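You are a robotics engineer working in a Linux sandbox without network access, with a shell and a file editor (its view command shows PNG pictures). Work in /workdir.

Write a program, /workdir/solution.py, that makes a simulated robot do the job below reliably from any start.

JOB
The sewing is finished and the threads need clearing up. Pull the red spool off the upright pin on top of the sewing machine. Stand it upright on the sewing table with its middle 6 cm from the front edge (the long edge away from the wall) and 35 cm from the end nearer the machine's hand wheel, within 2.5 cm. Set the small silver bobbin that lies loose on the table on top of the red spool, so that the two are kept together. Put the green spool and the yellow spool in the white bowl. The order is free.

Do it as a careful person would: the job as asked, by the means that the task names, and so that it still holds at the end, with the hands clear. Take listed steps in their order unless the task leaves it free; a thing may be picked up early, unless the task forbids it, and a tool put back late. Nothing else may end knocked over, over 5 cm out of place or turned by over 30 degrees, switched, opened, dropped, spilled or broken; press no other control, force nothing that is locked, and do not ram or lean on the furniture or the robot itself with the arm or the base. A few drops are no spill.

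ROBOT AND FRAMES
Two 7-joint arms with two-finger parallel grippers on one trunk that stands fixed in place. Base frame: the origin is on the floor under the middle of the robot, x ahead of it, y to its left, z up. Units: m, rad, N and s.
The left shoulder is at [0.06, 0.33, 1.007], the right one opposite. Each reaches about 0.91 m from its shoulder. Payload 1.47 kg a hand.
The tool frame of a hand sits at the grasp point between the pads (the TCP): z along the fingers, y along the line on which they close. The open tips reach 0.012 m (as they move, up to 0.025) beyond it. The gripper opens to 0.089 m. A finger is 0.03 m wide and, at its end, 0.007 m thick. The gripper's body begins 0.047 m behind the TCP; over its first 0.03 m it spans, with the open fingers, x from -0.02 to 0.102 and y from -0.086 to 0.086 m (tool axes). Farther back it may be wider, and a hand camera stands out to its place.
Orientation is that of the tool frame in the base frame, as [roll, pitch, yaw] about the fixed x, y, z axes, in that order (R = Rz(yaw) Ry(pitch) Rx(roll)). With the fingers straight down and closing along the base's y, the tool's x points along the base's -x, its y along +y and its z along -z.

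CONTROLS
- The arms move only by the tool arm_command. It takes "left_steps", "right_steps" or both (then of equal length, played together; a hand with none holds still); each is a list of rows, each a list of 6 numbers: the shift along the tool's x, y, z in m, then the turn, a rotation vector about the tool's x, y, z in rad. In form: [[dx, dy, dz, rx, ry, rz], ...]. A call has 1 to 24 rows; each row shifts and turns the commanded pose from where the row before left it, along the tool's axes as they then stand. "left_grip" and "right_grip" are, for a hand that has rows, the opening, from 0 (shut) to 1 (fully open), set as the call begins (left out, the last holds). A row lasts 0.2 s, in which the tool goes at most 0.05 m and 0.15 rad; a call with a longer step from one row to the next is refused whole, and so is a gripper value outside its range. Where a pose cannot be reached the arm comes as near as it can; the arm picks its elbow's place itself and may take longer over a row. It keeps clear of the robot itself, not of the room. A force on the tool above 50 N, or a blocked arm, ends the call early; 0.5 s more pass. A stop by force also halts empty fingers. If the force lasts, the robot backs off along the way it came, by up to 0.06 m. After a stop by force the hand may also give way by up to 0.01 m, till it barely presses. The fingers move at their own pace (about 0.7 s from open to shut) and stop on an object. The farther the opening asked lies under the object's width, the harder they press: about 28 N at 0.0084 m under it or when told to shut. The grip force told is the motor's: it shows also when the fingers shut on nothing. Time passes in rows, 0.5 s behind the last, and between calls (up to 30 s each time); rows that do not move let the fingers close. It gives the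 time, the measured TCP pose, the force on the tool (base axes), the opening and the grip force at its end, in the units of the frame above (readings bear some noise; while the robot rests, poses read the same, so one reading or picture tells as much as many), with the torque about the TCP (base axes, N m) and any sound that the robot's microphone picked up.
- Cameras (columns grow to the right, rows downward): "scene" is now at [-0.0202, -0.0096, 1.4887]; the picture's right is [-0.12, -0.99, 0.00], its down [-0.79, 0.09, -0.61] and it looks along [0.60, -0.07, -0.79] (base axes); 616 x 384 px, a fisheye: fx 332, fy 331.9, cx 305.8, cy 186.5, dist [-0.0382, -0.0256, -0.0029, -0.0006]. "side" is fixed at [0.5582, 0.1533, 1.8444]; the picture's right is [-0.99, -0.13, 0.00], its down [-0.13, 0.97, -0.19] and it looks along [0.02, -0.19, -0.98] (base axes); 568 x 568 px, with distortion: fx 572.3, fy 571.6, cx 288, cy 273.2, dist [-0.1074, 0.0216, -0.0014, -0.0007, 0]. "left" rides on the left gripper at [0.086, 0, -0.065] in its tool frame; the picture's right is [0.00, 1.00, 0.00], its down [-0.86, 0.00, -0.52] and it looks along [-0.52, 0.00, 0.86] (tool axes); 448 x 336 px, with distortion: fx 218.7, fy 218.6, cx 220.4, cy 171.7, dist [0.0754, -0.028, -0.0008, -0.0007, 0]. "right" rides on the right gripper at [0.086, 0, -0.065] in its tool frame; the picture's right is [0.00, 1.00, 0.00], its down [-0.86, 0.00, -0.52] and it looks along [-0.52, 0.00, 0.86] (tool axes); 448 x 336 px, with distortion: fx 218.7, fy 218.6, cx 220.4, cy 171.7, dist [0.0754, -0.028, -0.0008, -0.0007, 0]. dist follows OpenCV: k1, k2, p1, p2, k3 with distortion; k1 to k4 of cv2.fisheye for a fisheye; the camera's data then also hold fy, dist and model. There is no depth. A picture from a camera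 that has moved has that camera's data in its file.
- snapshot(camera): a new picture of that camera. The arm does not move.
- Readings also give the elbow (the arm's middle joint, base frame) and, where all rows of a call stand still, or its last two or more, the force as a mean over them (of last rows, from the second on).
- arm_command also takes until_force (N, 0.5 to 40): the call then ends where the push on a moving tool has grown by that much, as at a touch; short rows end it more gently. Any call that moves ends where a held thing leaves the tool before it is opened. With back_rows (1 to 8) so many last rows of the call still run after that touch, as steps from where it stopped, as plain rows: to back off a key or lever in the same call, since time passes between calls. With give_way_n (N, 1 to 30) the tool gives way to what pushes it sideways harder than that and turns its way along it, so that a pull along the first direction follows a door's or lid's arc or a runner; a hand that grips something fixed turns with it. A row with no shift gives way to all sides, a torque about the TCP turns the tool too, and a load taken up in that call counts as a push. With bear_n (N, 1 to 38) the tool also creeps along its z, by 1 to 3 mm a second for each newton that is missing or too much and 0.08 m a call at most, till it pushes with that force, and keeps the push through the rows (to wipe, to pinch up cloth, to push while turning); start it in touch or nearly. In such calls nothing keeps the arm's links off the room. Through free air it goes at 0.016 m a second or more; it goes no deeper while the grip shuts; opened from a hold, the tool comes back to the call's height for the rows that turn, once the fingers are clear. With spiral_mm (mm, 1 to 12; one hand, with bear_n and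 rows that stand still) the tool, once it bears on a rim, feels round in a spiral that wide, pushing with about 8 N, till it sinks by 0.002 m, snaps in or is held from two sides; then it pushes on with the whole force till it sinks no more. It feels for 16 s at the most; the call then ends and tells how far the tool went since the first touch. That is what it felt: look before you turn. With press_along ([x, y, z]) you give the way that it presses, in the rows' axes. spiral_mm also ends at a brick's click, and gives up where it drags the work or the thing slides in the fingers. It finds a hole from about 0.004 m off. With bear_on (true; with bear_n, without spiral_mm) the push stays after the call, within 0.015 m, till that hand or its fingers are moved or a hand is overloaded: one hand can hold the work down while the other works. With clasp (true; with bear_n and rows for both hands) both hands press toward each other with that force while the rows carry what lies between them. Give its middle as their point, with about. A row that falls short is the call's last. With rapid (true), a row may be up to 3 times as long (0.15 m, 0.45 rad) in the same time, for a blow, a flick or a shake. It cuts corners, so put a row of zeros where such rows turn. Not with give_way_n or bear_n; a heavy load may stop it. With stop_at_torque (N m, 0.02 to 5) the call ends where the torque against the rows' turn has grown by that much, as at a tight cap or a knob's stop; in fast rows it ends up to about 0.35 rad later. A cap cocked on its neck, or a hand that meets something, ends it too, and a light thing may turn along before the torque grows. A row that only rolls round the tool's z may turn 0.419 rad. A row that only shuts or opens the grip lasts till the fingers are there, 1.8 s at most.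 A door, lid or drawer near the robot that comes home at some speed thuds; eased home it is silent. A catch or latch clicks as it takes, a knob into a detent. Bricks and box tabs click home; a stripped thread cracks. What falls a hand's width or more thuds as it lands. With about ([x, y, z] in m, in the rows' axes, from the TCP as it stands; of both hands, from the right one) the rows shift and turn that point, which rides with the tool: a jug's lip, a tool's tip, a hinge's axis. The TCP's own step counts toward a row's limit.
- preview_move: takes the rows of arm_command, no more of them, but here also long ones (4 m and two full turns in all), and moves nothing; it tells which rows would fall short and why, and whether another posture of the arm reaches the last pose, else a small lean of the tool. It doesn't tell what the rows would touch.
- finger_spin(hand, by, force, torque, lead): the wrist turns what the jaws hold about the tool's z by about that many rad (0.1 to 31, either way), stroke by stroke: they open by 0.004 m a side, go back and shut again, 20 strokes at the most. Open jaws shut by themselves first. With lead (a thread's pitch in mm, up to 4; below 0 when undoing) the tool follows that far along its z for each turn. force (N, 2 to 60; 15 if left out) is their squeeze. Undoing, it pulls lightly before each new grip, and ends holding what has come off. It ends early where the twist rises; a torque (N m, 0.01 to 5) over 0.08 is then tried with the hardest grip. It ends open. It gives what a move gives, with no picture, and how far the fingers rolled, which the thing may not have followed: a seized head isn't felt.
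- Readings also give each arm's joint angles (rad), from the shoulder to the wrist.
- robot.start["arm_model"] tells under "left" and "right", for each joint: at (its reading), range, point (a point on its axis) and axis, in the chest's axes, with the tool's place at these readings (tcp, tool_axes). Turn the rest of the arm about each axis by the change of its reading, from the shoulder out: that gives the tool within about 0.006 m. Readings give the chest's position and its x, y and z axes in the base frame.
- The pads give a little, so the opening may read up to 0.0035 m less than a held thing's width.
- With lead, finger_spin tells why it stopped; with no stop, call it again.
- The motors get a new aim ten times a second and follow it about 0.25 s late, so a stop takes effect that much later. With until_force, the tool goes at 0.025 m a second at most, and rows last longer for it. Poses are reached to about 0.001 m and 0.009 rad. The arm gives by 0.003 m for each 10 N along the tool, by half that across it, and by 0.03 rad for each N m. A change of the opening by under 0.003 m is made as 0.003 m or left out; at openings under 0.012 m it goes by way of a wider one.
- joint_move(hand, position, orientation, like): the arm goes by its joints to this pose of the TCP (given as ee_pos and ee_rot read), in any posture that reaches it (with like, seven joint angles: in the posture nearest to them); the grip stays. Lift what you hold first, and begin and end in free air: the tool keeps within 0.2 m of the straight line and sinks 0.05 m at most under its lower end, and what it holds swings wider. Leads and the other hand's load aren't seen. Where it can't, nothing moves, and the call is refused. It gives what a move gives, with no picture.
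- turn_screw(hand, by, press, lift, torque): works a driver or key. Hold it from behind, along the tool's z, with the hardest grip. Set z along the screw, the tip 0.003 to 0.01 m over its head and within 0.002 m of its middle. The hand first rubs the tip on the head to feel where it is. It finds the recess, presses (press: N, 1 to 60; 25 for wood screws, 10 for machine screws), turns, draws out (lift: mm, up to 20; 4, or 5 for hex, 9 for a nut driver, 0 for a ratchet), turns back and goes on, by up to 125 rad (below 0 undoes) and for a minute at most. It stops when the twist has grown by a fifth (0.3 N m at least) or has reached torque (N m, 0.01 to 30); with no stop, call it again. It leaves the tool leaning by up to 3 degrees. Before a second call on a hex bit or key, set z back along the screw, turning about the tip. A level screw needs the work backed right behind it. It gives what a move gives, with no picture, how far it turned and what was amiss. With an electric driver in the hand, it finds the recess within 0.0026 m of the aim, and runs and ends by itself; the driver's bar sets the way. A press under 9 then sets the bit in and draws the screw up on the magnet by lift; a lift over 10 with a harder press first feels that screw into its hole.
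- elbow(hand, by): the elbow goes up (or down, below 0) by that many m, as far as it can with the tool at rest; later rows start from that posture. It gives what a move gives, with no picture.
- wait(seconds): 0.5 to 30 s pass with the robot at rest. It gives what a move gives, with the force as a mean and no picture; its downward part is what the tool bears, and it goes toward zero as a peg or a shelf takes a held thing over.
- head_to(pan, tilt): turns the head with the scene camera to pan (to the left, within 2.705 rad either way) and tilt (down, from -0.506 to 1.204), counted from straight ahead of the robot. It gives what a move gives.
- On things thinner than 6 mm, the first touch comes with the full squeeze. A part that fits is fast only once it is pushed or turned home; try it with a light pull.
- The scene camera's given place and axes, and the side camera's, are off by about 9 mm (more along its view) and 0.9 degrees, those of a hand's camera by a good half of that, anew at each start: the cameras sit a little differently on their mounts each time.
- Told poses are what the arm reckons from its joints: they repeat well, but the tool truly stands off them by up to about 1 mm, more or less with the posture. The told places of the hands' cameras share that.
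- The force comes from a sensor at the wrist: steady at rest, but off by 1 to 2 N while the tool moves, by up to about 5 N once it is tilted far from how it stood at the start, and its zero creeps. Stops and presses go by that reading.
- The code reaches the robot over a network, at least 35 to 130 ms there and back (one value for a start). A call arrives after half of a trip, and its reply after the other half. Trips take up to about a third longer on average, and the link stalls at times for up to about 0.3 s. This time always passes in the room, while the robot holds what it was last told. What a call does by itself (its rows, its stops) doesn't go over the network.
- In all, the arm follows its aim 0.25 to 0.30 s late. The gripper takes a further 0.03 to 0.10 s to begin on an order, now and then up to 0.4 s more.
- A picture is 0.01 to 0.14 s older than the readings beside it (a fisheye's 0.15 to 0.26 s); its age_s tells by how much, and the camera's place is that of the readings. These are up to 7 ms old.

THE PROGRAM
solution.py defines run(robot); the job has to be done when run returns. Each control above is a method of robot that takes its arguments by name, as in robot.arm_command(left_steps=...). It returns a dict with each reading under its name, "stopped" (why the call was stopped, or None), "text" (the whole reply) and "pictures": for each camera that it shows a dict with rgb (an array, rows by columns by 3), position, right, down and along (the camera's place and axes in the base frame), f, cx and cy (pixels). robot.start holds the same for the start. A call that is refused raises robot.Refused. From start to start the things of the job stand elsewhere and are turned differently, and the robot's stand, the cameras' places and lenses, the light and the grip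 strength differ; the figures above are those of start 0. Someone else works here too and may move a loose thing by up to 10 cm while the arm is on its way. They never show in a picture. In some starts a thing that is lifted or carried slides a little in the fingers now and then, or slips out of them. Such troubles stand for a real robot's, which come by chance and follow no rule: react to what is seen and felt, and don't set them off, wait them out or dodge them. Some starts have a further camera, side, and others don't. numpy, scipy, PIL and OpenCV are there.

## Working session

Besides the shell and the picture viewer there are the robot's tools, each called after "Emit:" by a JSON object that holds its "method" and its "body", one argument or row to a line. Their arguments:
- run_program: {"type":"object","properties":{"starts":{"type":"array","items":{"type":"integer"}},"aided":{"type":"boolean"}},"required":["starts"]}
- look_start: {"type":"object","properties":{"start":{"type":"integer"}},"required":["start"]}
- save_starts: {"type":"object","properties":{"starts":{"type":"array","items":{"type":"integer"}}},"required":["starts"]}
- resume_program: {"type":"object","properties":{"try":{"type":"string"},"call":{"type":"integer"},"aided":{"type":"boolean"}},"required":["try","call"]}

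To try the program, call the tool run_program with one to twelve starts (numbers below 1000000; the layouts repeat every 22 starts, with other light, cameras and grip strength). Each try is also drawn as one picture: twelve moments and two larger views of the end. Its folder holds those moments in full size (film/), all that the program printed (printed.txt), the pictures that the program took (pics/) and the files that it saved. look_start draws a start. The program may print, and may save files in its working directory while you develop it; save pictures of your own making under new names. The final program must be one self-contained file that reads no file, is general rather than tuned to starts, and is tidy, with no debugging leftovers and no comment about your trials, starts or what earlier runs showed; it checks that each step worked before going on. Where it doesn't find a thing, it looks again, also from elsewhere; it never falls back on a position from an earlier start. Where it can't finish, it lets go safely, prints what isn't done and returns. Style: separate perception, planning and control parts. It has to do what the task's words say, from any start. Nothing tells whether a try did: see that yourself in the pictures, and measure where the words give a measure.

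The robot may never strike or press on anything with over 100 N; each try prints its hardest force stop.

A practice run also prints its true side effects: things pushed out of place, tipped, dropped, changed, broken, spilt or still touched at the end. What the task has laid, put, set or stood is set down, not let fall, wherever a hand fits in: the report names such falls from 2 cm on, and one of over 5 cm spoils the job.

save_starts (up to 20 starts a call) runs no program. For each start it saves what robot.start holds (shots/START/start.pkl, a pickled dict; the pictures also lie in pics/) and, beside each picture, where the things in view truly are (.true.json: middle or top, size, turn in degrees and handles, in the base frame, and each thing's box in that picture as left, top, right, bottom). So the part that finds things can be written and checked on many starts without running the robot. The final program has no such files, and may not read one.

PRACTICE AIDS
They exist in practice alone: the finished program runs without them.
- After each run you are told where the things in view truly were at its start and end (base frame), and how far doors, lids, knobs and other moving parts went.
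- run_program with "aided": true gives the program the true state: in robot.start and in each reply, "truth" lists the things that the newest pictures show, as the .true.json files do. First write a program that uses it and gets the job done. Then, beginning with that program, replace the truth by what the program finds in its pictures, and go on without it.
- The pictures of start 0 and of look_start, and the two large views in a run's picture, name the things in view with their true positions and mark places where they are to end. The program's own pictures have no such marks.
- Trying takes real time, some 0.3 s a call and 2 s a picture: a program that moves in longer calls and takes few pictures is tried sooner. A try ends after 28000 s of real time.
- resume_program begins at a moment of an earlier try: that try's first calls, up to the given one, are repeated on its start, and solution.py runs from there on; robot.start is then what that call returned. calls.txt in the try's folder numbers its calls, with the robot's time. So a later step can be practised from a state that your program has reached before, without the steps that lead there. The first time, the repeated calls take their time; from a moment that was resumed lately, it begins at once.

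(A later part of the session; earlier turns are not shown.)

```bash
cd /workdir && ls -la . src dev runs && cat src/a_head.py src/b_model.py
```

```text
.:
total 88
drwxr-xr-x  8 agent agent  4096 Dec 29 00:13 .
drwxr-xr-x 22 root  root   4096 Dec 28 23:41 ..
drwxr-xr-x  2 agent agent  4096 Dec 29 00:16 dev
drwxr-xr-x  2 agent agent  4096 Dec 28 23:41 pics
drwxr-xr-x  4 agent agent  4096 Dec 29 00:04 runs
drwxr-xr-x 42 agent agent  4096 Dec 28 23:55 shots
-rw-r--r--  1 agent agent 56134 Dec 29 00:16 solution.py
drwxr-xr-x  2 agent agent  4096 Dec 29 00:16 src
drwxr-xr-x  3 agent agent  4096 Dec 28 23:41 start0

dev:
total 1164
drwxr-xr-x 2 agent agent    4096 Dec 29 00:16 .
drwxr-xr-x 8 agent agent    4096 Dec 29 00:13 ..
-rw-r--r-- 1 agent agent    3492 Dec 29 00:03 base.py
-rw-r--r-- 1 agent agent    1971 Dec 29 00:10 cstat.py
-rw-r--r-- 1 agent agent    1721 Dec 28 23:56 e1.py
-rw-r--r-- 1 agent agent    2651 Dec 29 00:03 e2.py
-rw-r--r-- 1 agent agent    5385 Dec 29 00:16 f_aided.py
-rw-r--r-- 1 agent agent    1853 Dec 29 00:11 ik.py
-rw-r--r-- 1 agent agent     658 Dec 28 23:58 lm.py
-rw-r--r-- 1 agent agent 1123613 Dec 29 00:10 m.png
-rw-r--r-- 1 agent agent     591 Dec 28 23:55 mont.py
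-rw-r--r-- 1 agent agent    2215 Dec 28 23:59 ov1.py
-rw-r--r-- 1 agent agent    3359 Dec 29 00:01 ov2.py
-rw-r--r-- 1 agent agent    1783 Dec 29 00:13 pe.py
-rw-r--r-- 1 agent agent    1985 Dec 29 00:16 plantest.py
-rw-r--r-- 1 agent agent     526 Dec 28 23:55 summ.py

runs:
total 16
drwxr-xr-x 4 agent agent 4096 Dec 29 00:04 .
drwxr-xr-x 8 agent agent 4096 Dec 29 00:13 ..
drwxr-xr-x 4 agent agent 4096 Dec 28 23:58 003_start0
drwxr-xr-x 4 agent agent 4096 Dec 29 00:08 004_start0

src:
total 72
drwxr-xr-x 2 agent agent  4096 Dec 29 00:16 .
drwxr-xr-x 8 agent agent  4096 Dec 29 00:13 ..
-rw-r--r-- 1 agent agent  1230 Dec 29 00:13 a_head.py
-rw-r--r-- 1 agent agent  8898 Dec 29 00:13 b_model.py
-rw-r--r-- 1 agent agent 22319 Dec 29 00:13 c_percept.py
-rw-r--r-- 1 agent agent 12687 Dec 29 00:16 d_plan.py
-rw-r--r-- 1 agent agent  5615 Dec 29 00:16 e_ctrl.py
"""Clear up the threads at a sewing table.

The green and the yellow spool go into the bowl, the red spool goes from the machine's pin to
its spot on the table, and the bobbin goes on top of the red spool.

Parts: models (shapes of the furniture, the things and the hand), perception (camera
calibration against the table's edges, finding things), planning (grasps, placements, routes),
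control (moves, touch, grip) and the job itself.

Perception and planning work in the table frame. Its origin lies on the table top under the
machine's spool pin, x points to the wall, y away from the hand wheel and z up. A hand's pose is
[x, y, z, azimuth, tilt]: the jaws close along a level line, and the fingers lean by the tilt
from straight down toward the azimuth, with the camera on the far side.
"""
import itertools
import math
from dataclasses import dataclass, field, replace

import cv2
import numpy as np
from scipy import ndimage
from scipy.optimize import least_squares
from scipy.sparse.csgraph import dijkstra
from scipy.spatial.transform import Rotation

UP = np.array([0.0, 0.0, 1.0])
HANDS = ("right", "left")


class Trouble(Exception):
    """A step did not work; the job looks again and goes on from what it sees."""


# ======================================================================================
# Models
# ======================================================================================

def heading(azimuth):
    return np.array([math.cos(azimuth), math.sin(azimuth), 0.0])


def wrap(angle):
    return (angle + math.pi) % math.tau - math.pi


def circle(centre, axis, radius, count=20):
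    u = np.cross(axis, UP if abs(axis[2]) < 0.9 else heading(0.0))
    u /= np.linalg.norm(u)
    angles = np.linspace(0, math.tau, count, endpoint=False)[:, None]
    return centre + radius * (np.cos(angles) * u + np.sin(angles) * np.cross(axis, u))


class Box:
    def __init__(self, xs, ys, zs):
        low, high = np.array([xs, ys, zs], float).T
        self.centre, self.half = (low + high) / 2, (high - low) / 2
        self.outline = np.array(list(itertools.product(xs, ys, zs)), float)

    def distance(self, points):
        gap = np.abs(points - self.centre) - self.half
        return np.linalg.norm(np.maximum(gap, 0), axis=-1) + np.minimum(gap.max(-1), 0)


class Cylinder:
    def __init__(self, start, end, radius):
        start, end = np.array(start, float), np.array(end, float)
        self.centre, self.half = (start + end) / 2, np.linalg.norm(end - start) / 2
        self.axis, self.radius = (end - self.centre) / self.half, radius
        self.outline = np.vstack([circle(point, self.axis, radius) for point in (start, end)])

    def distance(self, points):
        offset = points - self.centre
        along = offset @ self.axis
        across = np.sqrt(np.maximum((offset ** 2).sum(-1) - along ** 2, 0)) - self.radius
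        along = np.abs(along) - self.half
        inside = np.minimum(np.maximum(along, across), 0)
        return np.hypot(np.maximum(along, 0), np.maximum(across, 0)) + inside


class Bowl:
    RADIUS, HEIGHT, FLOOR, WALL = 0.067, 0.068, 0.019, 0.004
    PROFILE = np.array([(0.0, 0.015), (0.034, 0.015), (0.05, 0.026), (0.06, 0.043), (0.065, 0.065)])

    def __init__(self, xy):
        self.centre = np.array([xy[0], xy[1], 0.0])
        self.rim = circle(self.centre + self.HEIGHT * UP, UP, self.RADIUS, 40)
        self.outline = np.vstack([circle(self.centre + z * UP, UP, r, 40) for r, z in
                                  ((self.RADIUS, self.HEIGHT), (0.06, 0.04), (0.032, 0.0))])

    def distance(self, points):
        offset = points - self.centre
        r, z = np.hypot(offset[..., 0], offset[..., 1]), offset[..., 2]
        nearest = np.inf
        for (r0, z0), (dr, dz) in zip(self.PROFILE, np.diff(self.PROFILE, axis=0)):
            share = np.clip(((r - r0) * dr + (z - z0) * dz) / (dr ** 2 + dz ** 2), 0, 1)
            nearest = np.minimum(nearest, np.hypot(r - r0 - share * dr, z - z0 - share * dz))
        return nearest - self.WALL

    def holds(self, point):
        return np.linalg.norm((point - self.centre)[:2]) < 0.055 and point[2] < self.HEIGHT


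@dataclass(frozen=True)
class Kind:
    radius: float
    half: float        # half its length
    width: float       # between the jaws when held
    tip_height: float  # of the finger tips over its foot when it is gripped upright


SPOOL = Kind(radius=0.015, half=0.0235, width=0.0272, tip_height=0.019)
BOBBIN = Kind(radius=0.0105, half=0.006, width=0.0207, tip_height=0.002)
SPOOLS = ("green", "yellow", "red")


@dataclass
class Thing:
    name: str
    centre: np.ndarray
    axis: np.ndarray = field(default_factory=UP.copy)  # from its foot to its top

    @property
    def kind(self):
        return SPOOL if self.name in SPOOLS else BOBBIN

    @property
    def upright(self):
        return self.axis[2] > 0.9

    @property
    def bottom(self):
        level = math.hypot(*self.axis[:2])
        return self.centre[2] - self.kind.half * abs(self.axis[2]) - self.kind.radius * level

    def at(self, along):
        return self.centre + along * self.axis

    def solid(self):
        return Cylinder(self.at(-self.kind.half), self.at(self.kind.half), self.kind.radius)

    def in_tool(self, pose):
        axes = tool_axes(pose)
        return Thing(self.name, (self.centre - pose[:3]) @ axes, self.axis @ axes)

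    def from_tool(self, pose):
        axes = tool_axes(pose)
        return Thing(self.name, pose[:3] + axes @ self.centre, axes @ self.axis)


USUAL_TABLE_HEIGHT = 0.76
TABLE_X, TABLE_Y = (-0.235, 0.235), (-0.365, 0.585)
PLATE_X, PLATE_Y, PLATE_TOP = (-0.088, 0.088), (-0.130, 0.252), 0.004
PIN_SEAT = 0.208  # height of a spool's foot on the pin
RED_SPOT = np.array([TABLE_X[0] + 0.06, TABLE_Y[0] + 0.35, 0.0])

TABLE = Box(TABLE_X, TABLE_Y, (-0.3, 0.0))
PLATE = Box(np.add(PLATE_X, (-0.003, 0.003)), np.add(PLATE_Y, (-0.003, 0.003)), (-0.1, PLATE_TOP))
BOLTS = [Cylinder((x, y, 0.0), (x, y, 0.008), 0.009)
         for x in (-0.075, 0.075) for y in (-0.1125, 0.04)]
MACHINE = [
    Cylinder((0, -0.06, 0), (0, -0.06, 0.16), 0.033),          # pillar
    Box((-0.071, -0.02), (-0.079, -0.039), (0.084, 0.104)),    # bobbin winder
    Cylinder((0, -0.11, 0.175), (0, 0.18, 0.175), 0.028),      # arm
    Box((-0.045, 0.035), (0.165, 0.255), (0.0, 0.21)),         # head, needle and lever
    Cylinder((0, -0.137, 0.175), (0, -0.115, 0.175), 0.076),   # hand wheel
    Cylinder((0, -0.195, 0.11), (0, -0.13, 0.11), 0.011),      # crank
    Cylinder((0, 0, 0.19), (0, 0, 0.221), 0.021),              # seat of the pin
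]
ROOM = [
    Box((0.24, 0.6), (-2, 2), (-1, 2)),                        # wall
    Box((0.07, 0.3), (-0.1, 0.33), (0.34, 0.7)),               # cabinet over the machine
    Box((-0.16, 0.03), (-0.6, -0.46), (0.1, 0.16)),            # nose of the ironing board
    Box((-0.28, 0.2), (-1.5, -0.56), (-1, 0.16)),              # ironing board
    Box((-0.3, 0.3), (0.6, 1.5), (-1, 0.22)),                  # shelf beside the table
]


def within(point, xs, ys, margin=0.0):
    return (xs[0] - margin <= point[0] <= xs[1] + margin
            and ys[0] - margin <= point[1] <= ys[1] + margin)


def ground_height(point):
    return PLATE_TOP if within(point, PLATE_X, PLATE_Y) else 0.0


def tool_axes(poses):
    """The tool's axes, as columns, for one pose or an array of them."""
    poses = np.asarray(poses, float)
    ca, sa, ct, st = (f(poses[..., i]) for i in (3, 4) for f in (np.cos, np.sin))
    x = np.stack([ca * ct, sa * ct, st], -1)
    y = np.stack([sa, -ca, np.zeros_like(ca)], -1)
    z = np.stack([ca * st, sa * st, -ct], -1)
    return np.stack([x, y, z], -1)


def shifted(pose, shift):
    return pose + np.r_[shift, 0.0, 0.0]


FINGER_HALF_WIDTH = 0.015
CAMERA_IN_TOOL = np.array([0.086, 0.0, -0.065])
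WRIST_BACK, WRIST_OFFSET = 0.247, 0.076


def finger_tip(opening):
    """How far the tips reach beyond the TCP; the linkage pushes them out as they close."""
    return math.sqrt(0.055 ** 2 - (opening / 2 - 0.009) ** 2) - 0.0303


def finger_outlines(opening):
    """Corners of the fingers' tips and roots in the tool frame."""
    tip, half = finger_tip(opening), FINGER_HALF_WIDTH
    return [Box((-half, half), (side * opening / 2, side * (opening / 2 + thick)), zs).outline
            for side in (-1, 1)
            for thick, zs in ((0.007, (tip - 0.02, tip)), (0.012, (tip - 0.04, tip - 0.016)),
                              (0.036, (tip - 0.075, tip - 0.04)))]


def hand_spheres(opening):
    """Spheres (x, y, z, radius) in the tool frame that cover the hand and any wrist posture."""
    tip, gap = finger_tip(opening), opening / 2
    spheres = []
    for side in (-1, 1):
        for x in np.linspace(-FINGER_HALF_WIDTH, FINGER_HALF_WIDTH, 4):
            spheres += [(x, side * (gap + out), tip - back, 0.0) for out, back in
                        ((0, 0), (0.007, 0), (0, 0.01), (0.007, 0.01), (0, 0.02), (0.012, 0.018),
                         (0, 0.03), (0.012, 0.03))]
        for x in (-0.005, 0.005):
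            spheres += [(x, side * (gap + 0.012), tip - 0.046, 0.012),
                        (x, side * (gap + 0.026), tip - 0.061, 0.012),
                        (x, side * (gap / 2 + 0.031), tip / 2 - 0.076, 0.012)]
        spheres += [(0, side * 0.01, -0.064, 0.02), (0, side * 0.03, -0.064, 0.02),
                    (0, side * 0.023, -0.09, 0.03), (0, side * 0.014, -0.12, 0.038)]
    spheres += [(0, 0, -0.095, 0.033), (*CAMERA_IN_TOOL, 0.023),
                (0.065, 0, -0.09, 0.012), (0.048, 0, -0.108, 0.012)]
    spheres += [(0, 0, z, 0.042) for z in (-0.15, -0.18, -0.21)]
    for offset, back, radius in ((WRIST_OFFSET, WRIST_BACK, 0.047), (0.035, 0.22, 0.045)):
        spheres += [(*point, radius) for point in circle(-back * UP, UP, offset, 10)]
    return np.array(spheres)


def held_points(held):
    """Points on a held thing, as spheres of no radius in the tool frame."""
    rings = [circle(held.at(share * held.kind.half), held.axis, held.kind.radius, 10)
             for share in (-1, 0, 1)]
    return np.pad(np.vstack(rings), ((0, 0), (0, 1)))
```

```bash
cd /workdir && cat src/c_percept.py
```

```text
# ======================================================================================
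# Perception
# ======================================================================================

def ramp(value, low, high):
    return np.clip((value - low) / (high - low), 0, 1)


def hues(colour):
    """Log ratios red/green and green/blue, which do not depend on brightness."""
    logs = np.log(colour + 8.0)
    return logs[..., 0] - logs[..., 1], logs[..., 1] - logs[..., 2]


def warmth(colour):
    return sum(hues(colour))


def thread_share(colour, name):
    """How surely each pixel shows thread of that colour, from 0 to 1."""
    rg, gb = hues(colour)
    if name == "green":
        return ramp(-rg, 0.08, 0.28) * ramp(gb, -0.05, 0.1)
    if name == "yellow":
        return ramp(gb - rg, 0.22, 0.48) * ramp(rg, -0.05, 0.08) * ramp(gb, 0.4, 0.55)
    return ramp(rg - gb, 0.35, 0.7) * ramp(rg, 0.45, 0.6)


def white_share(colour, level):
    """How surely each pixel is white, given the picture's usual brightness."""
    return ramp(colour.min(-1) / level, 0.75, 1.25)


def climb(score, start, steps, halvings):
    """Pattern search for the best score."""
    point, steps = np.array(start, float), np.array(steps, float)
    best = score(point)
    for _ in range(halvings + 1):
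        for _ in range(12):
            trials = point + np.vstack([np.diag(steps), -np.diag(steps)])
            scores = [score(trial) for trial in trials]
            if max(scores) <= best:
                break
            best, point = max(scores), trials[int(np.argmax(scores))]
        steps /= 2
    return best, point


class Calibration:
    """The table's pose in the base frame and how each camera truly sits on its mount."""

    CAMERAS = ("scene",) + HANDS
    SPREAD = np.array([[0.008, 0.008, 0.012] + [0.016] * 3] + [[0.005, 0.005, 0.008] + [0.01] * 3] * 2)

    def __init__(self):
        self.table = np.array([0.0, 0.0, USUAL_TABLE_HEIGHT, 0.0])  # x, y, z, yaw
        self.mounts = np.zeros((3, 6))                              # shift and turn, camera axes
        self.sightings = []

    def frame(self):
        return self.table[:3], Rotation.from_euler("z", self.table[3]).as_matrix()

    def camera_pose(self, view):
        origin, axes = self.frame()
        mount = self.mounts[self.CAMERAS.index(view.camera)]
        position = view.told_position + view.told_axes @ mount[:3]
        turned = view.told_axes @ Rotation.from_rotvec(mount[3:]).as_matrix()
        return (position - origin) @ axes, axes.T @ turned

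    def locate_table(self, view):
        """Search a wide view for the wooden top with the machine's dark plate on it."""
        self.table, self.sightings = np.array([0.0, 0.0, USUAL_TABLE_HEIGHT, 0.0]), []
        patch = Patch(view, (0.8, 0.0, 0.0), 1.2, 0.005)
        wood = ndimage.uniform_filter(ramp(warmth(patch.colour), 0.25, 0.45) * patch.valid, 3)
        points, normals = edge_samples(view.position, 0.03, every=True)[:2]
        grid = np.array(list(itertools.product(np.arange(0.5, 1.1, 0.01), np.arange(-0.4, 0.5, 0.01))))
        best = -1.0
        for yaw in np.radians(np.arange(-24, 25, 3)):
            turn = Rotation.from_euler("z", yaw).as_matrix()[:2, :2]
            inside, outside = (
                patch.look_up(wood, grid[:, None] + (points + side * normals)[:, :2] @ turn.T)
                for side in (0.018, -0.018))
            scores = (inside - outside).mean(1)
            if scores.max() > best:
                best, found = scores.max(), (*grid[scores.argmax()], USUAL_TABLE_HEIGHT, yaw)
        self.table = np.array(found)
        return best > 0.3

    def add(self, view, solids):
        """Refine the calibration with the edges of the table and the plate in this view."""
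        known = any(sighting[0].camera == view.camera for sighting in self.sightings)
        self.sightings.append(None)
        for span in (0.008, 0.005) if known else (0.025, 0.012, 0.006):
            self.sightings[-1] = (view, *find_edges(view, span, solids))
            self.solve()

    def solve(self):
        def misfit(values):
            self.table, self.mounts = values[:4], values[4:].reshape(3, 6)
            parts = [(self.mounts / self.SPREAD).ravel() * 0.7,
                     (self.table - before) / (0.1, 0.1, 0.02, 0.3)]
            for view, rays, points, normals in self.sightings:
                position, axes = self.camera_pose(view)
                rays = rays @ axes.T
                lengths = (points[:, 2] - position[2]) / rays[:, 2]
                errors = ((position + lengths[:, None] * rays - points) * normals).sum(1)
                parts.append(errors / np.hypot(0.0008, 0.8 * lengths / view.focal[0]))
            return np.concatenate(parts)

        before = np.r_[self.table[:2], USUAL_TABLE_HEIGHT, self.table[3]]
        fit = least_squares(misfit, np.r_[self.table, self.mounts.ravel()], loss="soft_l1",
                            f_scale=0.7, x_scale=0.01, max_nfev=15, ftol=1e-4)
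        misfit(fit.x)


class View:
    """One picture, with its camera placed in the table frame by the current calibration."""

    def __init__(self, camera, picture, calibration, hand_solids=()):
        self.camera, self.calibration, self.hand_solids = camera, calibration, hand_solids
        self.image = cv2.GaussianBlur(np.asarray(picture["rgb"], np.float32), (0, 0), 0.6)
        self.level = float(np.median(self.image.max(-1)))
        self.told_position = np.array(picture["position"], float)
        told = np.column_stack([picture[key] for key in ("right", "down", "along")])
        self.told_axes = Rotation.from_matrix(told).as_matrix()
        self.focal = np.array([picture["f"], picture.get("fy", picture["f"])], float)
        self.middle = np.array([picture["cx"], picture["cy"]], float)
        self.lens = np.array(picture.get("dist", np.zeros(5)), float)
        self.fisheye = picture.get("model") == "fisheye"

    @property
    def position(self):
        return self.calibration.camera_pose(self)[0]

    def in_camera(self, points):
        position, axes = self.calibration.camera_pose(self)
        return (points - position) @ axes

    def project(self, points):
        """Pixels of the points, and whether each lies in the picture."""
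        local = self.in_camera(points)
        flat = local[..., :2] / np.maximum(local[..., 2:], 1e-4)
        r = np.maximum(np.linalg.norm(flat, axis=-1, keepdims=True), 1e-9)
        if self.fisheye:
            angle = np.arctan(r)
            bent = flat / r * angle * np.polyval([*self.lens[::-1], 1], angle ** 2)
        else:
            k1, k2, p1, p2, k3 = self.lens
            bent = flat * (np.polyval([k3, k2, k1, 1], r ** 2) + 2 * flat @ [[p2], [p1]])
            bent += r ** 2 * [p2, p1]
        pixels = bent * self.focal + self.middle
        size = np.array(self.image.shape[1::-1])
        return pixels, (r[..., 0] < 1.6) & ((pixels > 1) & (pixels < size - 2)).all(-1)

    def colours(self, points):
        """Colours at a two-dimensional array of points, and whether each lies in the picture."""
        pixels, inside = self.project(points)
        pixels = np.where(inside[..., None], pixels, 0).astype(np.float32)
        return cv2.remap(self.image, pixels, None, cv2.INTER_LINEAR), inside

    def onto(self, points, height):
        """Where the lines of sight through the points meet a level plane."""
        position = self.position
        drop = np.maximum(position[2] - points[..., 2:], 0.004)
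        return (position + (points - position) * (position[2] - height) / drop)[..., :2]

    def finger_outlines(self):
        origin, axes = self.calibration.frame()
        return [(outline - origin) @ axes for outline in self.hand_solids]


class Patch:
    """A view redrawn on a square of a level plane, as if seen from straight above."""

    def __init__(self, view, centre, half, step, solids=()):
        self.view, self.height, self.step = view, centre[2], step
        self.eye = view.position
        self.corner = np.array(centre[:2]) - half
        ticks = np.arange(0, 2 * half, step)
        self.xy = self.corner + np.stack(np.meshgrid(ticks, ticks), -1)
        self.colour, self.valid = view.colours(
            np.dstack([self.xy, np.full(self.xy.shape[:2], self.height)]))
        hidden = self.blank()
        for outline in [solid.outline for solid in solids] + view.finger_outlines():
            low, high = outline[:, 2].min(), outline[:, 2].max()
            if high > self.height + 0.003 and low < self.eye[2]:
                self.fill(hidden, np.c_[outline[:, :2], np.maximum(outline[:, 2], self.height)])
        self.valid &= cv2.dilate(hidden, None, iterations=max(1, round(0.0015 / step))) == 0

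    def blank(self):
        return np.zeros(self.valid.shape, np.uint8)

    def cells(self, points):
        """Grid coordinates at which the points are seen."""
        drop = np.maximum(self.eye[2] - points[..., 2:], 0.004)
        seen = self.eye + (points - self.eye) * (self.eye[2] - self.height) / drop
        return (seen[..., :2] - self.corner) / self.step

    def fill(self, canvas, points, value=1):
        corners = np.round(np.clip(self.cells(points), -3e4, 3e4) * 8).astype(np.int32)
        return cv2.fillConvexPoly(canvas, cv2.convexHull(corners), value, shift=3)

    def look_up(self, layer, xy):
        cells = np.clip(np.round((xy - self.corner) / self.step).astype(int), 0, len(layer) - 1)
        return layer[cells[..., 1], cells[..., 0]]

    def covers(self, xs, ys, margin=0.0):
        x, y = self.xy[..., 0], self.xy[..., 1]
        return (x > xs[0] - margin) & (x < xs[1] + margin) & (y > ys[0] - margin) & (y < ys[1] + margin)

    def raised(self, xy, height):
        """The point at that height which is seen at xy in the patch."""
        share = (self.eye[2] - height) / (self.eye[2] - self.height)
        return np.r_[self.eye[:2] + (xy - self.eye[:2]) * share, height]


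def edge_samples(eye, spacing, every=False):
    """Points on the outlines of the table and the plate, with level normals toward the wood."""
    points, normals = [], []
    for bounds, wood_inside in (((TABLE_X, TABLE_Y), True), ((PLATE_X, PLATE_Y), False)):
        for across, end in itertools.product((0, 1), (0, 1)):
            inward = np.eye(3)[across] * (1 - 2 * end)
            line = bounds[across][end]
            eye_inside = (eye[across] - line) * inward[across] > 0
            if wood_inside and not (eye_inside or every):
                continue
            height = -0.002 if wood_inside else PLATE_TOP * eye_inside
            low, high = bounds[1 - across]
            for along in np.arange(low + 0.015, high - 0.012, spacing * (2 if wood_inside else 1)):
                points.append((line, along, height) if across == 0 else (along, line, height))
                normals.append(inward if wood_inside else -inward)
    return np.array(points), np.array(normals)


def find_edges(view, span, solids):
    """Lines of sight to where the wood ends, sought within span of the modelled edges."""
    points, normals = edge_samples(view.position, 0.02)
    pixel = np.linalg.norm(points - view.position, axis=1) / view.focal[0]
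    offsets = np.linspace(-1, 1, 61) * (span + 3 * pixel[:, None])
    lines = points[:, None] + offsets[..., None] * normals[:, None]
    strips = [view.colours(lines + shift * np.cross(normals, UP)[:, None])
              for shift in np.linspace(-0.006, 0.006, 7)]
    colour = np.mean([strip[0] for strip in strips], 0)
    plan = Patch(view, (0.0, 0.11, 0.0), 0.52, 0.004, solids)
    usable = (strips[3][1] & plan.look_up(plan.valid, lines[..., :2])).all(1)
    other, wood = colour[:, :8].mean(1), colour[:, -8:].mean(1)
    usable &= (warmth(wood) > 0.25) & (warmth(wood) - warmth(other) > 0.12)
    ratio = np.maximum(other[:, 0] / (other[:, 2] + 1), 1.0)
    profile = colour[..., 0] - ratio[:, None] * colour[..., 2]
    rays = []
    for index in np.flatnonzero(usable):
        blur = pixel[index] / (offsets[index, 1] - offsets[index, 0])
        slope = ndimage.gaussian_filter1d(profile[index], blur, order=1, mode="nearest")
        weights = np.maximum(slope - 0.5 * slope.max(), 0)
        weights *= np.abs(np.arange(len(slope)) - slope.argmax()) < 3 * blur
        rays.append((weights + 1e-9) @ lines[index] / (weights + 1e-9).sum())
    rays = view.in_camera(np.reshape(rays, (-1, 3)))
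    return rays / np.linalg.norm(rays, axis=1, keepdims=True), points[usable], normals[usable]


def blobs(patch, mask):
    """Middle and area of each connected part of a mask, the largest first."""
    count, _, stats, middles = cv2.connectedComponentsWithStats(mask.astype(np.uint8))
    order = sorted(range(1, count), key=lambda index: -stats[index, cv2.CC_STAT_AREA])
    return [(patch.corner + middles[index] * patch.step,
             stats[index, cv2.CC_STAT_AREA] * patch.step ** 2) for index in order]


class SpoolFit:
    """Scores poses of a spool by how well its outline explains a patch."""

    # Flange, thread and cap, each as rings of (distance from the spool's middle, radius).
    PARTS = (((-0.0235, 0.015), (-0.0215, 0.015)),
             ((-0.0215, 0.0125), (-0.017, 0.0137), (0.014, 0.0137), (0.0195, 0.0105)),
             ((0.0195, 0.0075), (0.0235, 0.0075)))

    def __init__(self, patch, name, on_white=False):
        self.patch = patch
        self.thread = (2 * thread_share(patch.colour, name) - 1) * patch.valid
        white = 2 * white_share(patch.colour, patch.view.level) - 1
        self.cap = white * patch.valid * (0.0 if on_white else 1.0)
        self.flange = np.maximum(self.cap, 0)

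    def labels(self, spool):
        ring = circle(0.0, spool.axis, 1.0)
        canvas = self.patch.blank()
        parts = list(enumerate(self.PARTS, 1))
        for label, rings in parts if spool.axis @ (self.patch.eye - spool.centre) > 0 else parts[::-1]:
            self.patch.fill(canvas, np.vstack([spool.at(z) + r * ring for z, r in rings]), label)
        return canvas

    def score(self, spool):
        labels = self.labels(spool)
        return sum(layer[labels == label].sum()
                   for label, layer in enumerate((self.flange, self.thread, self.cap), 1))

    def quality(self, spool):
        """The share of the visible thread that matches, and the share that is visible."""
        thread = self.labels(spool) == 2
        visible = (thread & self.patch.valid).sum()
        return (self.thread[thread] > 0).sum() / max(visible, 1), visible / max(thread.sum(), 1)


def fit_spool(view, name, point, support, solids, bowl=None):
    """Fit a standing or lying spool around a point; gives it and how much of it is seen."""
    patch = Patch(view, point, 0.055, 0.0006 if view.camera in HANDS else 0.0012, solids)
    if bowl is not None:
        patch.valid &= patch.fill(patch.blank(), bowl.rim) > 0
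    fit = SpoolFit(patch, name, on_white=bowl is not None)

    def standing(values):
        return Thing(name, np.r_[values, support + SPOOL.half])

    def lying(values):
        return Thing(name, np.r_[values[:2], support + 0.0143], heading(values[2]))

    score, values = climb(lambda v: fit.score(standing(v)),
                          patch.raised(point[:2], support + SPOOL.half)[:2], (0.004, 0.004), 4)
    spool = standing(values)
    if support < PIN_SEAT:
        xy = patch.raised(point[:2], support + 0.0143)[:2]
        angles = sorted(np.arange(0, math.tau, math.tau / 16),
                        key=lambda angle: -fit.score(lying([*xy, angle])))
        other, values = max((climb(lambda v: fit.score(lying(v)), [*xy, angle], (0.003, 0.003, 0.2), 3)
                             for angle in (angles[0], angles[0] + math.pi)), key=lambda r: r[0])
        if other > 1.06 * score:
            spool = lying(values)
    matched, visible = fit.quality(spool)
    return (spool, visible) if matched > 0.6 else (None, 0.0)


def find_spool(view, name, bowl, solids):
    """A spool on the pin, in the bowl or on the table, and the share of it that is seen."""
    seat = (PIN_SEAT + SPOOL.half) * UP
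    if name == "red" and view.position[2] > seat[2] + 0.05:
        patch = Patch(view, seat, 0.035, 0.001)
        for xy, area in blobs(patch, patch.valid & (thread_share(patch.colour, name) > 0.5))[:1]:
            if area > 2e-4:
                spool, visible = fit_spool(view, name, np.r_[xy, seat[2]], PIN_SEAT, ())
                if spool is not None and np.linalg.norm(spool.centre[:2]) < 0.012:
                    return spool, visible
    patch = Patch(view, (0.0, 0.11, 0.03), 0.52, 0.002, MACHINE)
    mask = patch.valid & patch.covers(TABLE_X, TABLE_Y, 0.03) & (thread_share(patch.colour, name) > 0.5)
    for xy, area in blobs(patch, ndimage.binary_opening(mask, np.ones((2, 2))))[:3]:
        if not 1.2e-4 < area < 4e-3:
            continue
        point = patch.raised(xy, Bowl.FLOOR + SPOOL.half)
        if bowl is not None and bowl.holds(point):
            spool, visible = fit_spool(view, name, point, Bowl.FLOOR, solids, bowl)
            return (spool, visible) if spool is not None else (Thing(name, point), 0.1)
        hiding = solids + ([] if bowl is None else [bowl])
        spool, visible = fit_spool(view, name, np.r_[xy, patch.height], ground_height(xy), hiding)
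        if spool is not None and within(spool.centre, TABLE_X, TABLE_Y, 0.01):
            return spool, visible
    return None, 0.0


def outline_contrast(patch, points, gap):
    """Mean colour step across a closed outline, and the share of the outline that is seen."""
    cells = patch.cells(points)
    normals = np.roll(cells, 1, 0) - np.roll(cells, -1, 0)
    normals = normals[:, ::-1] * (1, -1) / (np.linalg.norm(normals, axis=1, keepdims=True) + 1e-9)
    sides = (cells + np.array([-1, 1])[:, None, None] * normals * gap / patch.step).astype(np.float32)
    colour = cv2.remap(patch.colour, sides, None, cv2.INTER_LINEAR)
    seen = cv2.remap(patch.valid.astype(np.uint8), sides, None, cv2.INTER_NEAREST).all(0)
    steps = np.linalg.norm(np.log((colour[0] + 8) / (colour[1] + 8)), axis=1)
    steps += 2 * np.abs(warmth(colour[0]) - warmth(colour[1]))
    return np.where(seen, np.tanh(steps), 0.2).mean(), seen.mean()


def find_bowl(view):
    """The bowl, as a large white disc on the table, and the share of its rim that is seen."""
    patch = Patch(view, (0.0, 0.11, Bowl.HEIGHT), 0.52, 0.004, MACHINE)
    pale = ramp(warmth(patch.colour), 0.45, 0.3) * ramp(patch.colour.min(-1) / view.level, 0.5, 0.8)
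    white = (pale * (0.5 + white_share(patch.colour, view.level)) - 0.4) * patch.valid
    radius = np.hypot(*np.mgrid[-24:25, -24:25]) * patch.step
    inner, ring = radius < Bowl.RADIUS, (radius > Bowl.RADIUS) & (radius < Bowl.RADIUS + 0.02)
    response = cv2.filter2D(white.astype(np.float32), -1, inner / inner.sum() - ring / ring.sum())
    response[~patch.covers(TABLE_X, TABLE_Y, -0.02)] = 0
    if response.max() < 0.3:
        return None, 0.0
    xy = patch.xy.reshape(-1, 2)[response.argmax()]
    patch = Patch(view, (*xy, Bowl.HEIGHT), 0.11, 0.001, MACHINE)
    gap = max(0.002, 1.2 * np.linalg.norm(patch.eye - Bowl(xy).centre) / view.focal[0])
    starts = xy + np.array(list(itertools.product(np.arange(-0.018, 0.019, 0.003), repeat=2)))

    def contrast(values):
        return outline_contrast(patch, Bowl(values).rim, gap)

    start = max(starts, key=lambda values: contrast(values)[0])
    score, xy = climb(lambda values: contrast(values)[0], start, (0.002, 0.002), 2)
    return (Bowl(xy), contrast(xy)[1]) if score > 0.45 else (None, 0.0)


def bobbin_contrast(patch, bobbin):
    """How well a bobbin's two flanges match edges in the patch, and how much of them is seen."""
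    toward = bobbin.axis * math.copysign(BOBBIN.half, bobbin.axis @ (patch.eye - bobbin.centre))
    gap = max(0.0009, 1.2 * np.linalg.norm(patch.eye - bobbin.centre) / patch.view.focal[0])
    near, far = (outline_contrast(patch, circle(bobbin.centre + side * toward, bobbin.axis,
                                                BOBBIN.radius, 32), gap) for side in (1, -1))
    weight = 0.2 if bobbin.upright else 0.5
    return (1 - weight) * near[0] + weight * far[0], near[1]


def best_on_grid(score, start, half, step):
    ticks = np.arange(-half, half + step / 2, step)
    start = max((start + np.array(shift) for shift in itertools.product(ticks, ticks)), key=score)
    return climb(score, start, (step / 2, step / 2), 2)


def fit_bobbin(view, point, solids):
    """Fit a flat bobbin near a point; gives its score, the bobbin and the share that is seen."""
    patch = Patch(view, point + BOBBIN.half * UP, 0.035, 0.0005, solids)

    def flat(values):
        return Thing("bobbin", np.r_[values, point[2]])

    score, xy = best_on_grid(lambda v: bobbin_contrast(patch, flat(v))[0], point[:2], 0.008, 0.002)
    return score, flat(xy), bobbin_contrast(patch, flat(xy))[1]


def find_bobbin(view, solids):
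    """The bobbin, as a small grey disc on the wood, and the share of it that is seen."""
    patch = Patch(view, (-0.05, 0.0, 2 * BOBBIN.half), 0.4, 0.0016, solids)
    wood = patch.valid & patch.covers(TABLE_X, TABLE_Y, 0.02)
    wood &= patch.fill(patch.blank(), TABLE.outline[1::2]) > 0
    wood &= patch.fill(patch.blank(), PLATE.outline[1::2]) == 0
    radius = np.hypot(*np.mgrid[-14:15, -14:15]) * patch.step
    warm = (warmth(patch.colour) * wood).astype(np.float32)
    means = []
    for kernel in (radius < 0.009, (radius > 0.013) & (radius < 0.022)):
        kernel = kernel / kernel.sum()
        share = cv2.filter2D(wood.astype(np.float32), -1, kernel)
        means.append(np.where(share > 0.4, cv2.filter2D(warm, -1, kernel) / (share + 1e-6), np.nan))
    response = np.nan_to_num((means[1] - means[0]) * (means[1] > 0.25))
    peaks = np.flatnonzero((response == ndimage.maximum_filter(response, 15)) & (response > 0.1))
    fits = []
    for peak in sorted(peaks, key=lambda index: -response.flat[index])[:4]:
        xy = patch.xy.reshape(-1, 2)[peak]
        score, bobbin, visible = fit_bobbin(view, np.r_[xy, BOBBIN.half], solids)
        if score > 0.42 and within(bobbin.centre, TABLE_X, TABLE_Y):
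            fits.append((score + response.flat[peak], bobbin, visible))
    return max(fits, key=lambda fit: fit[0])[1:] if fits else (None, 0.0)
```

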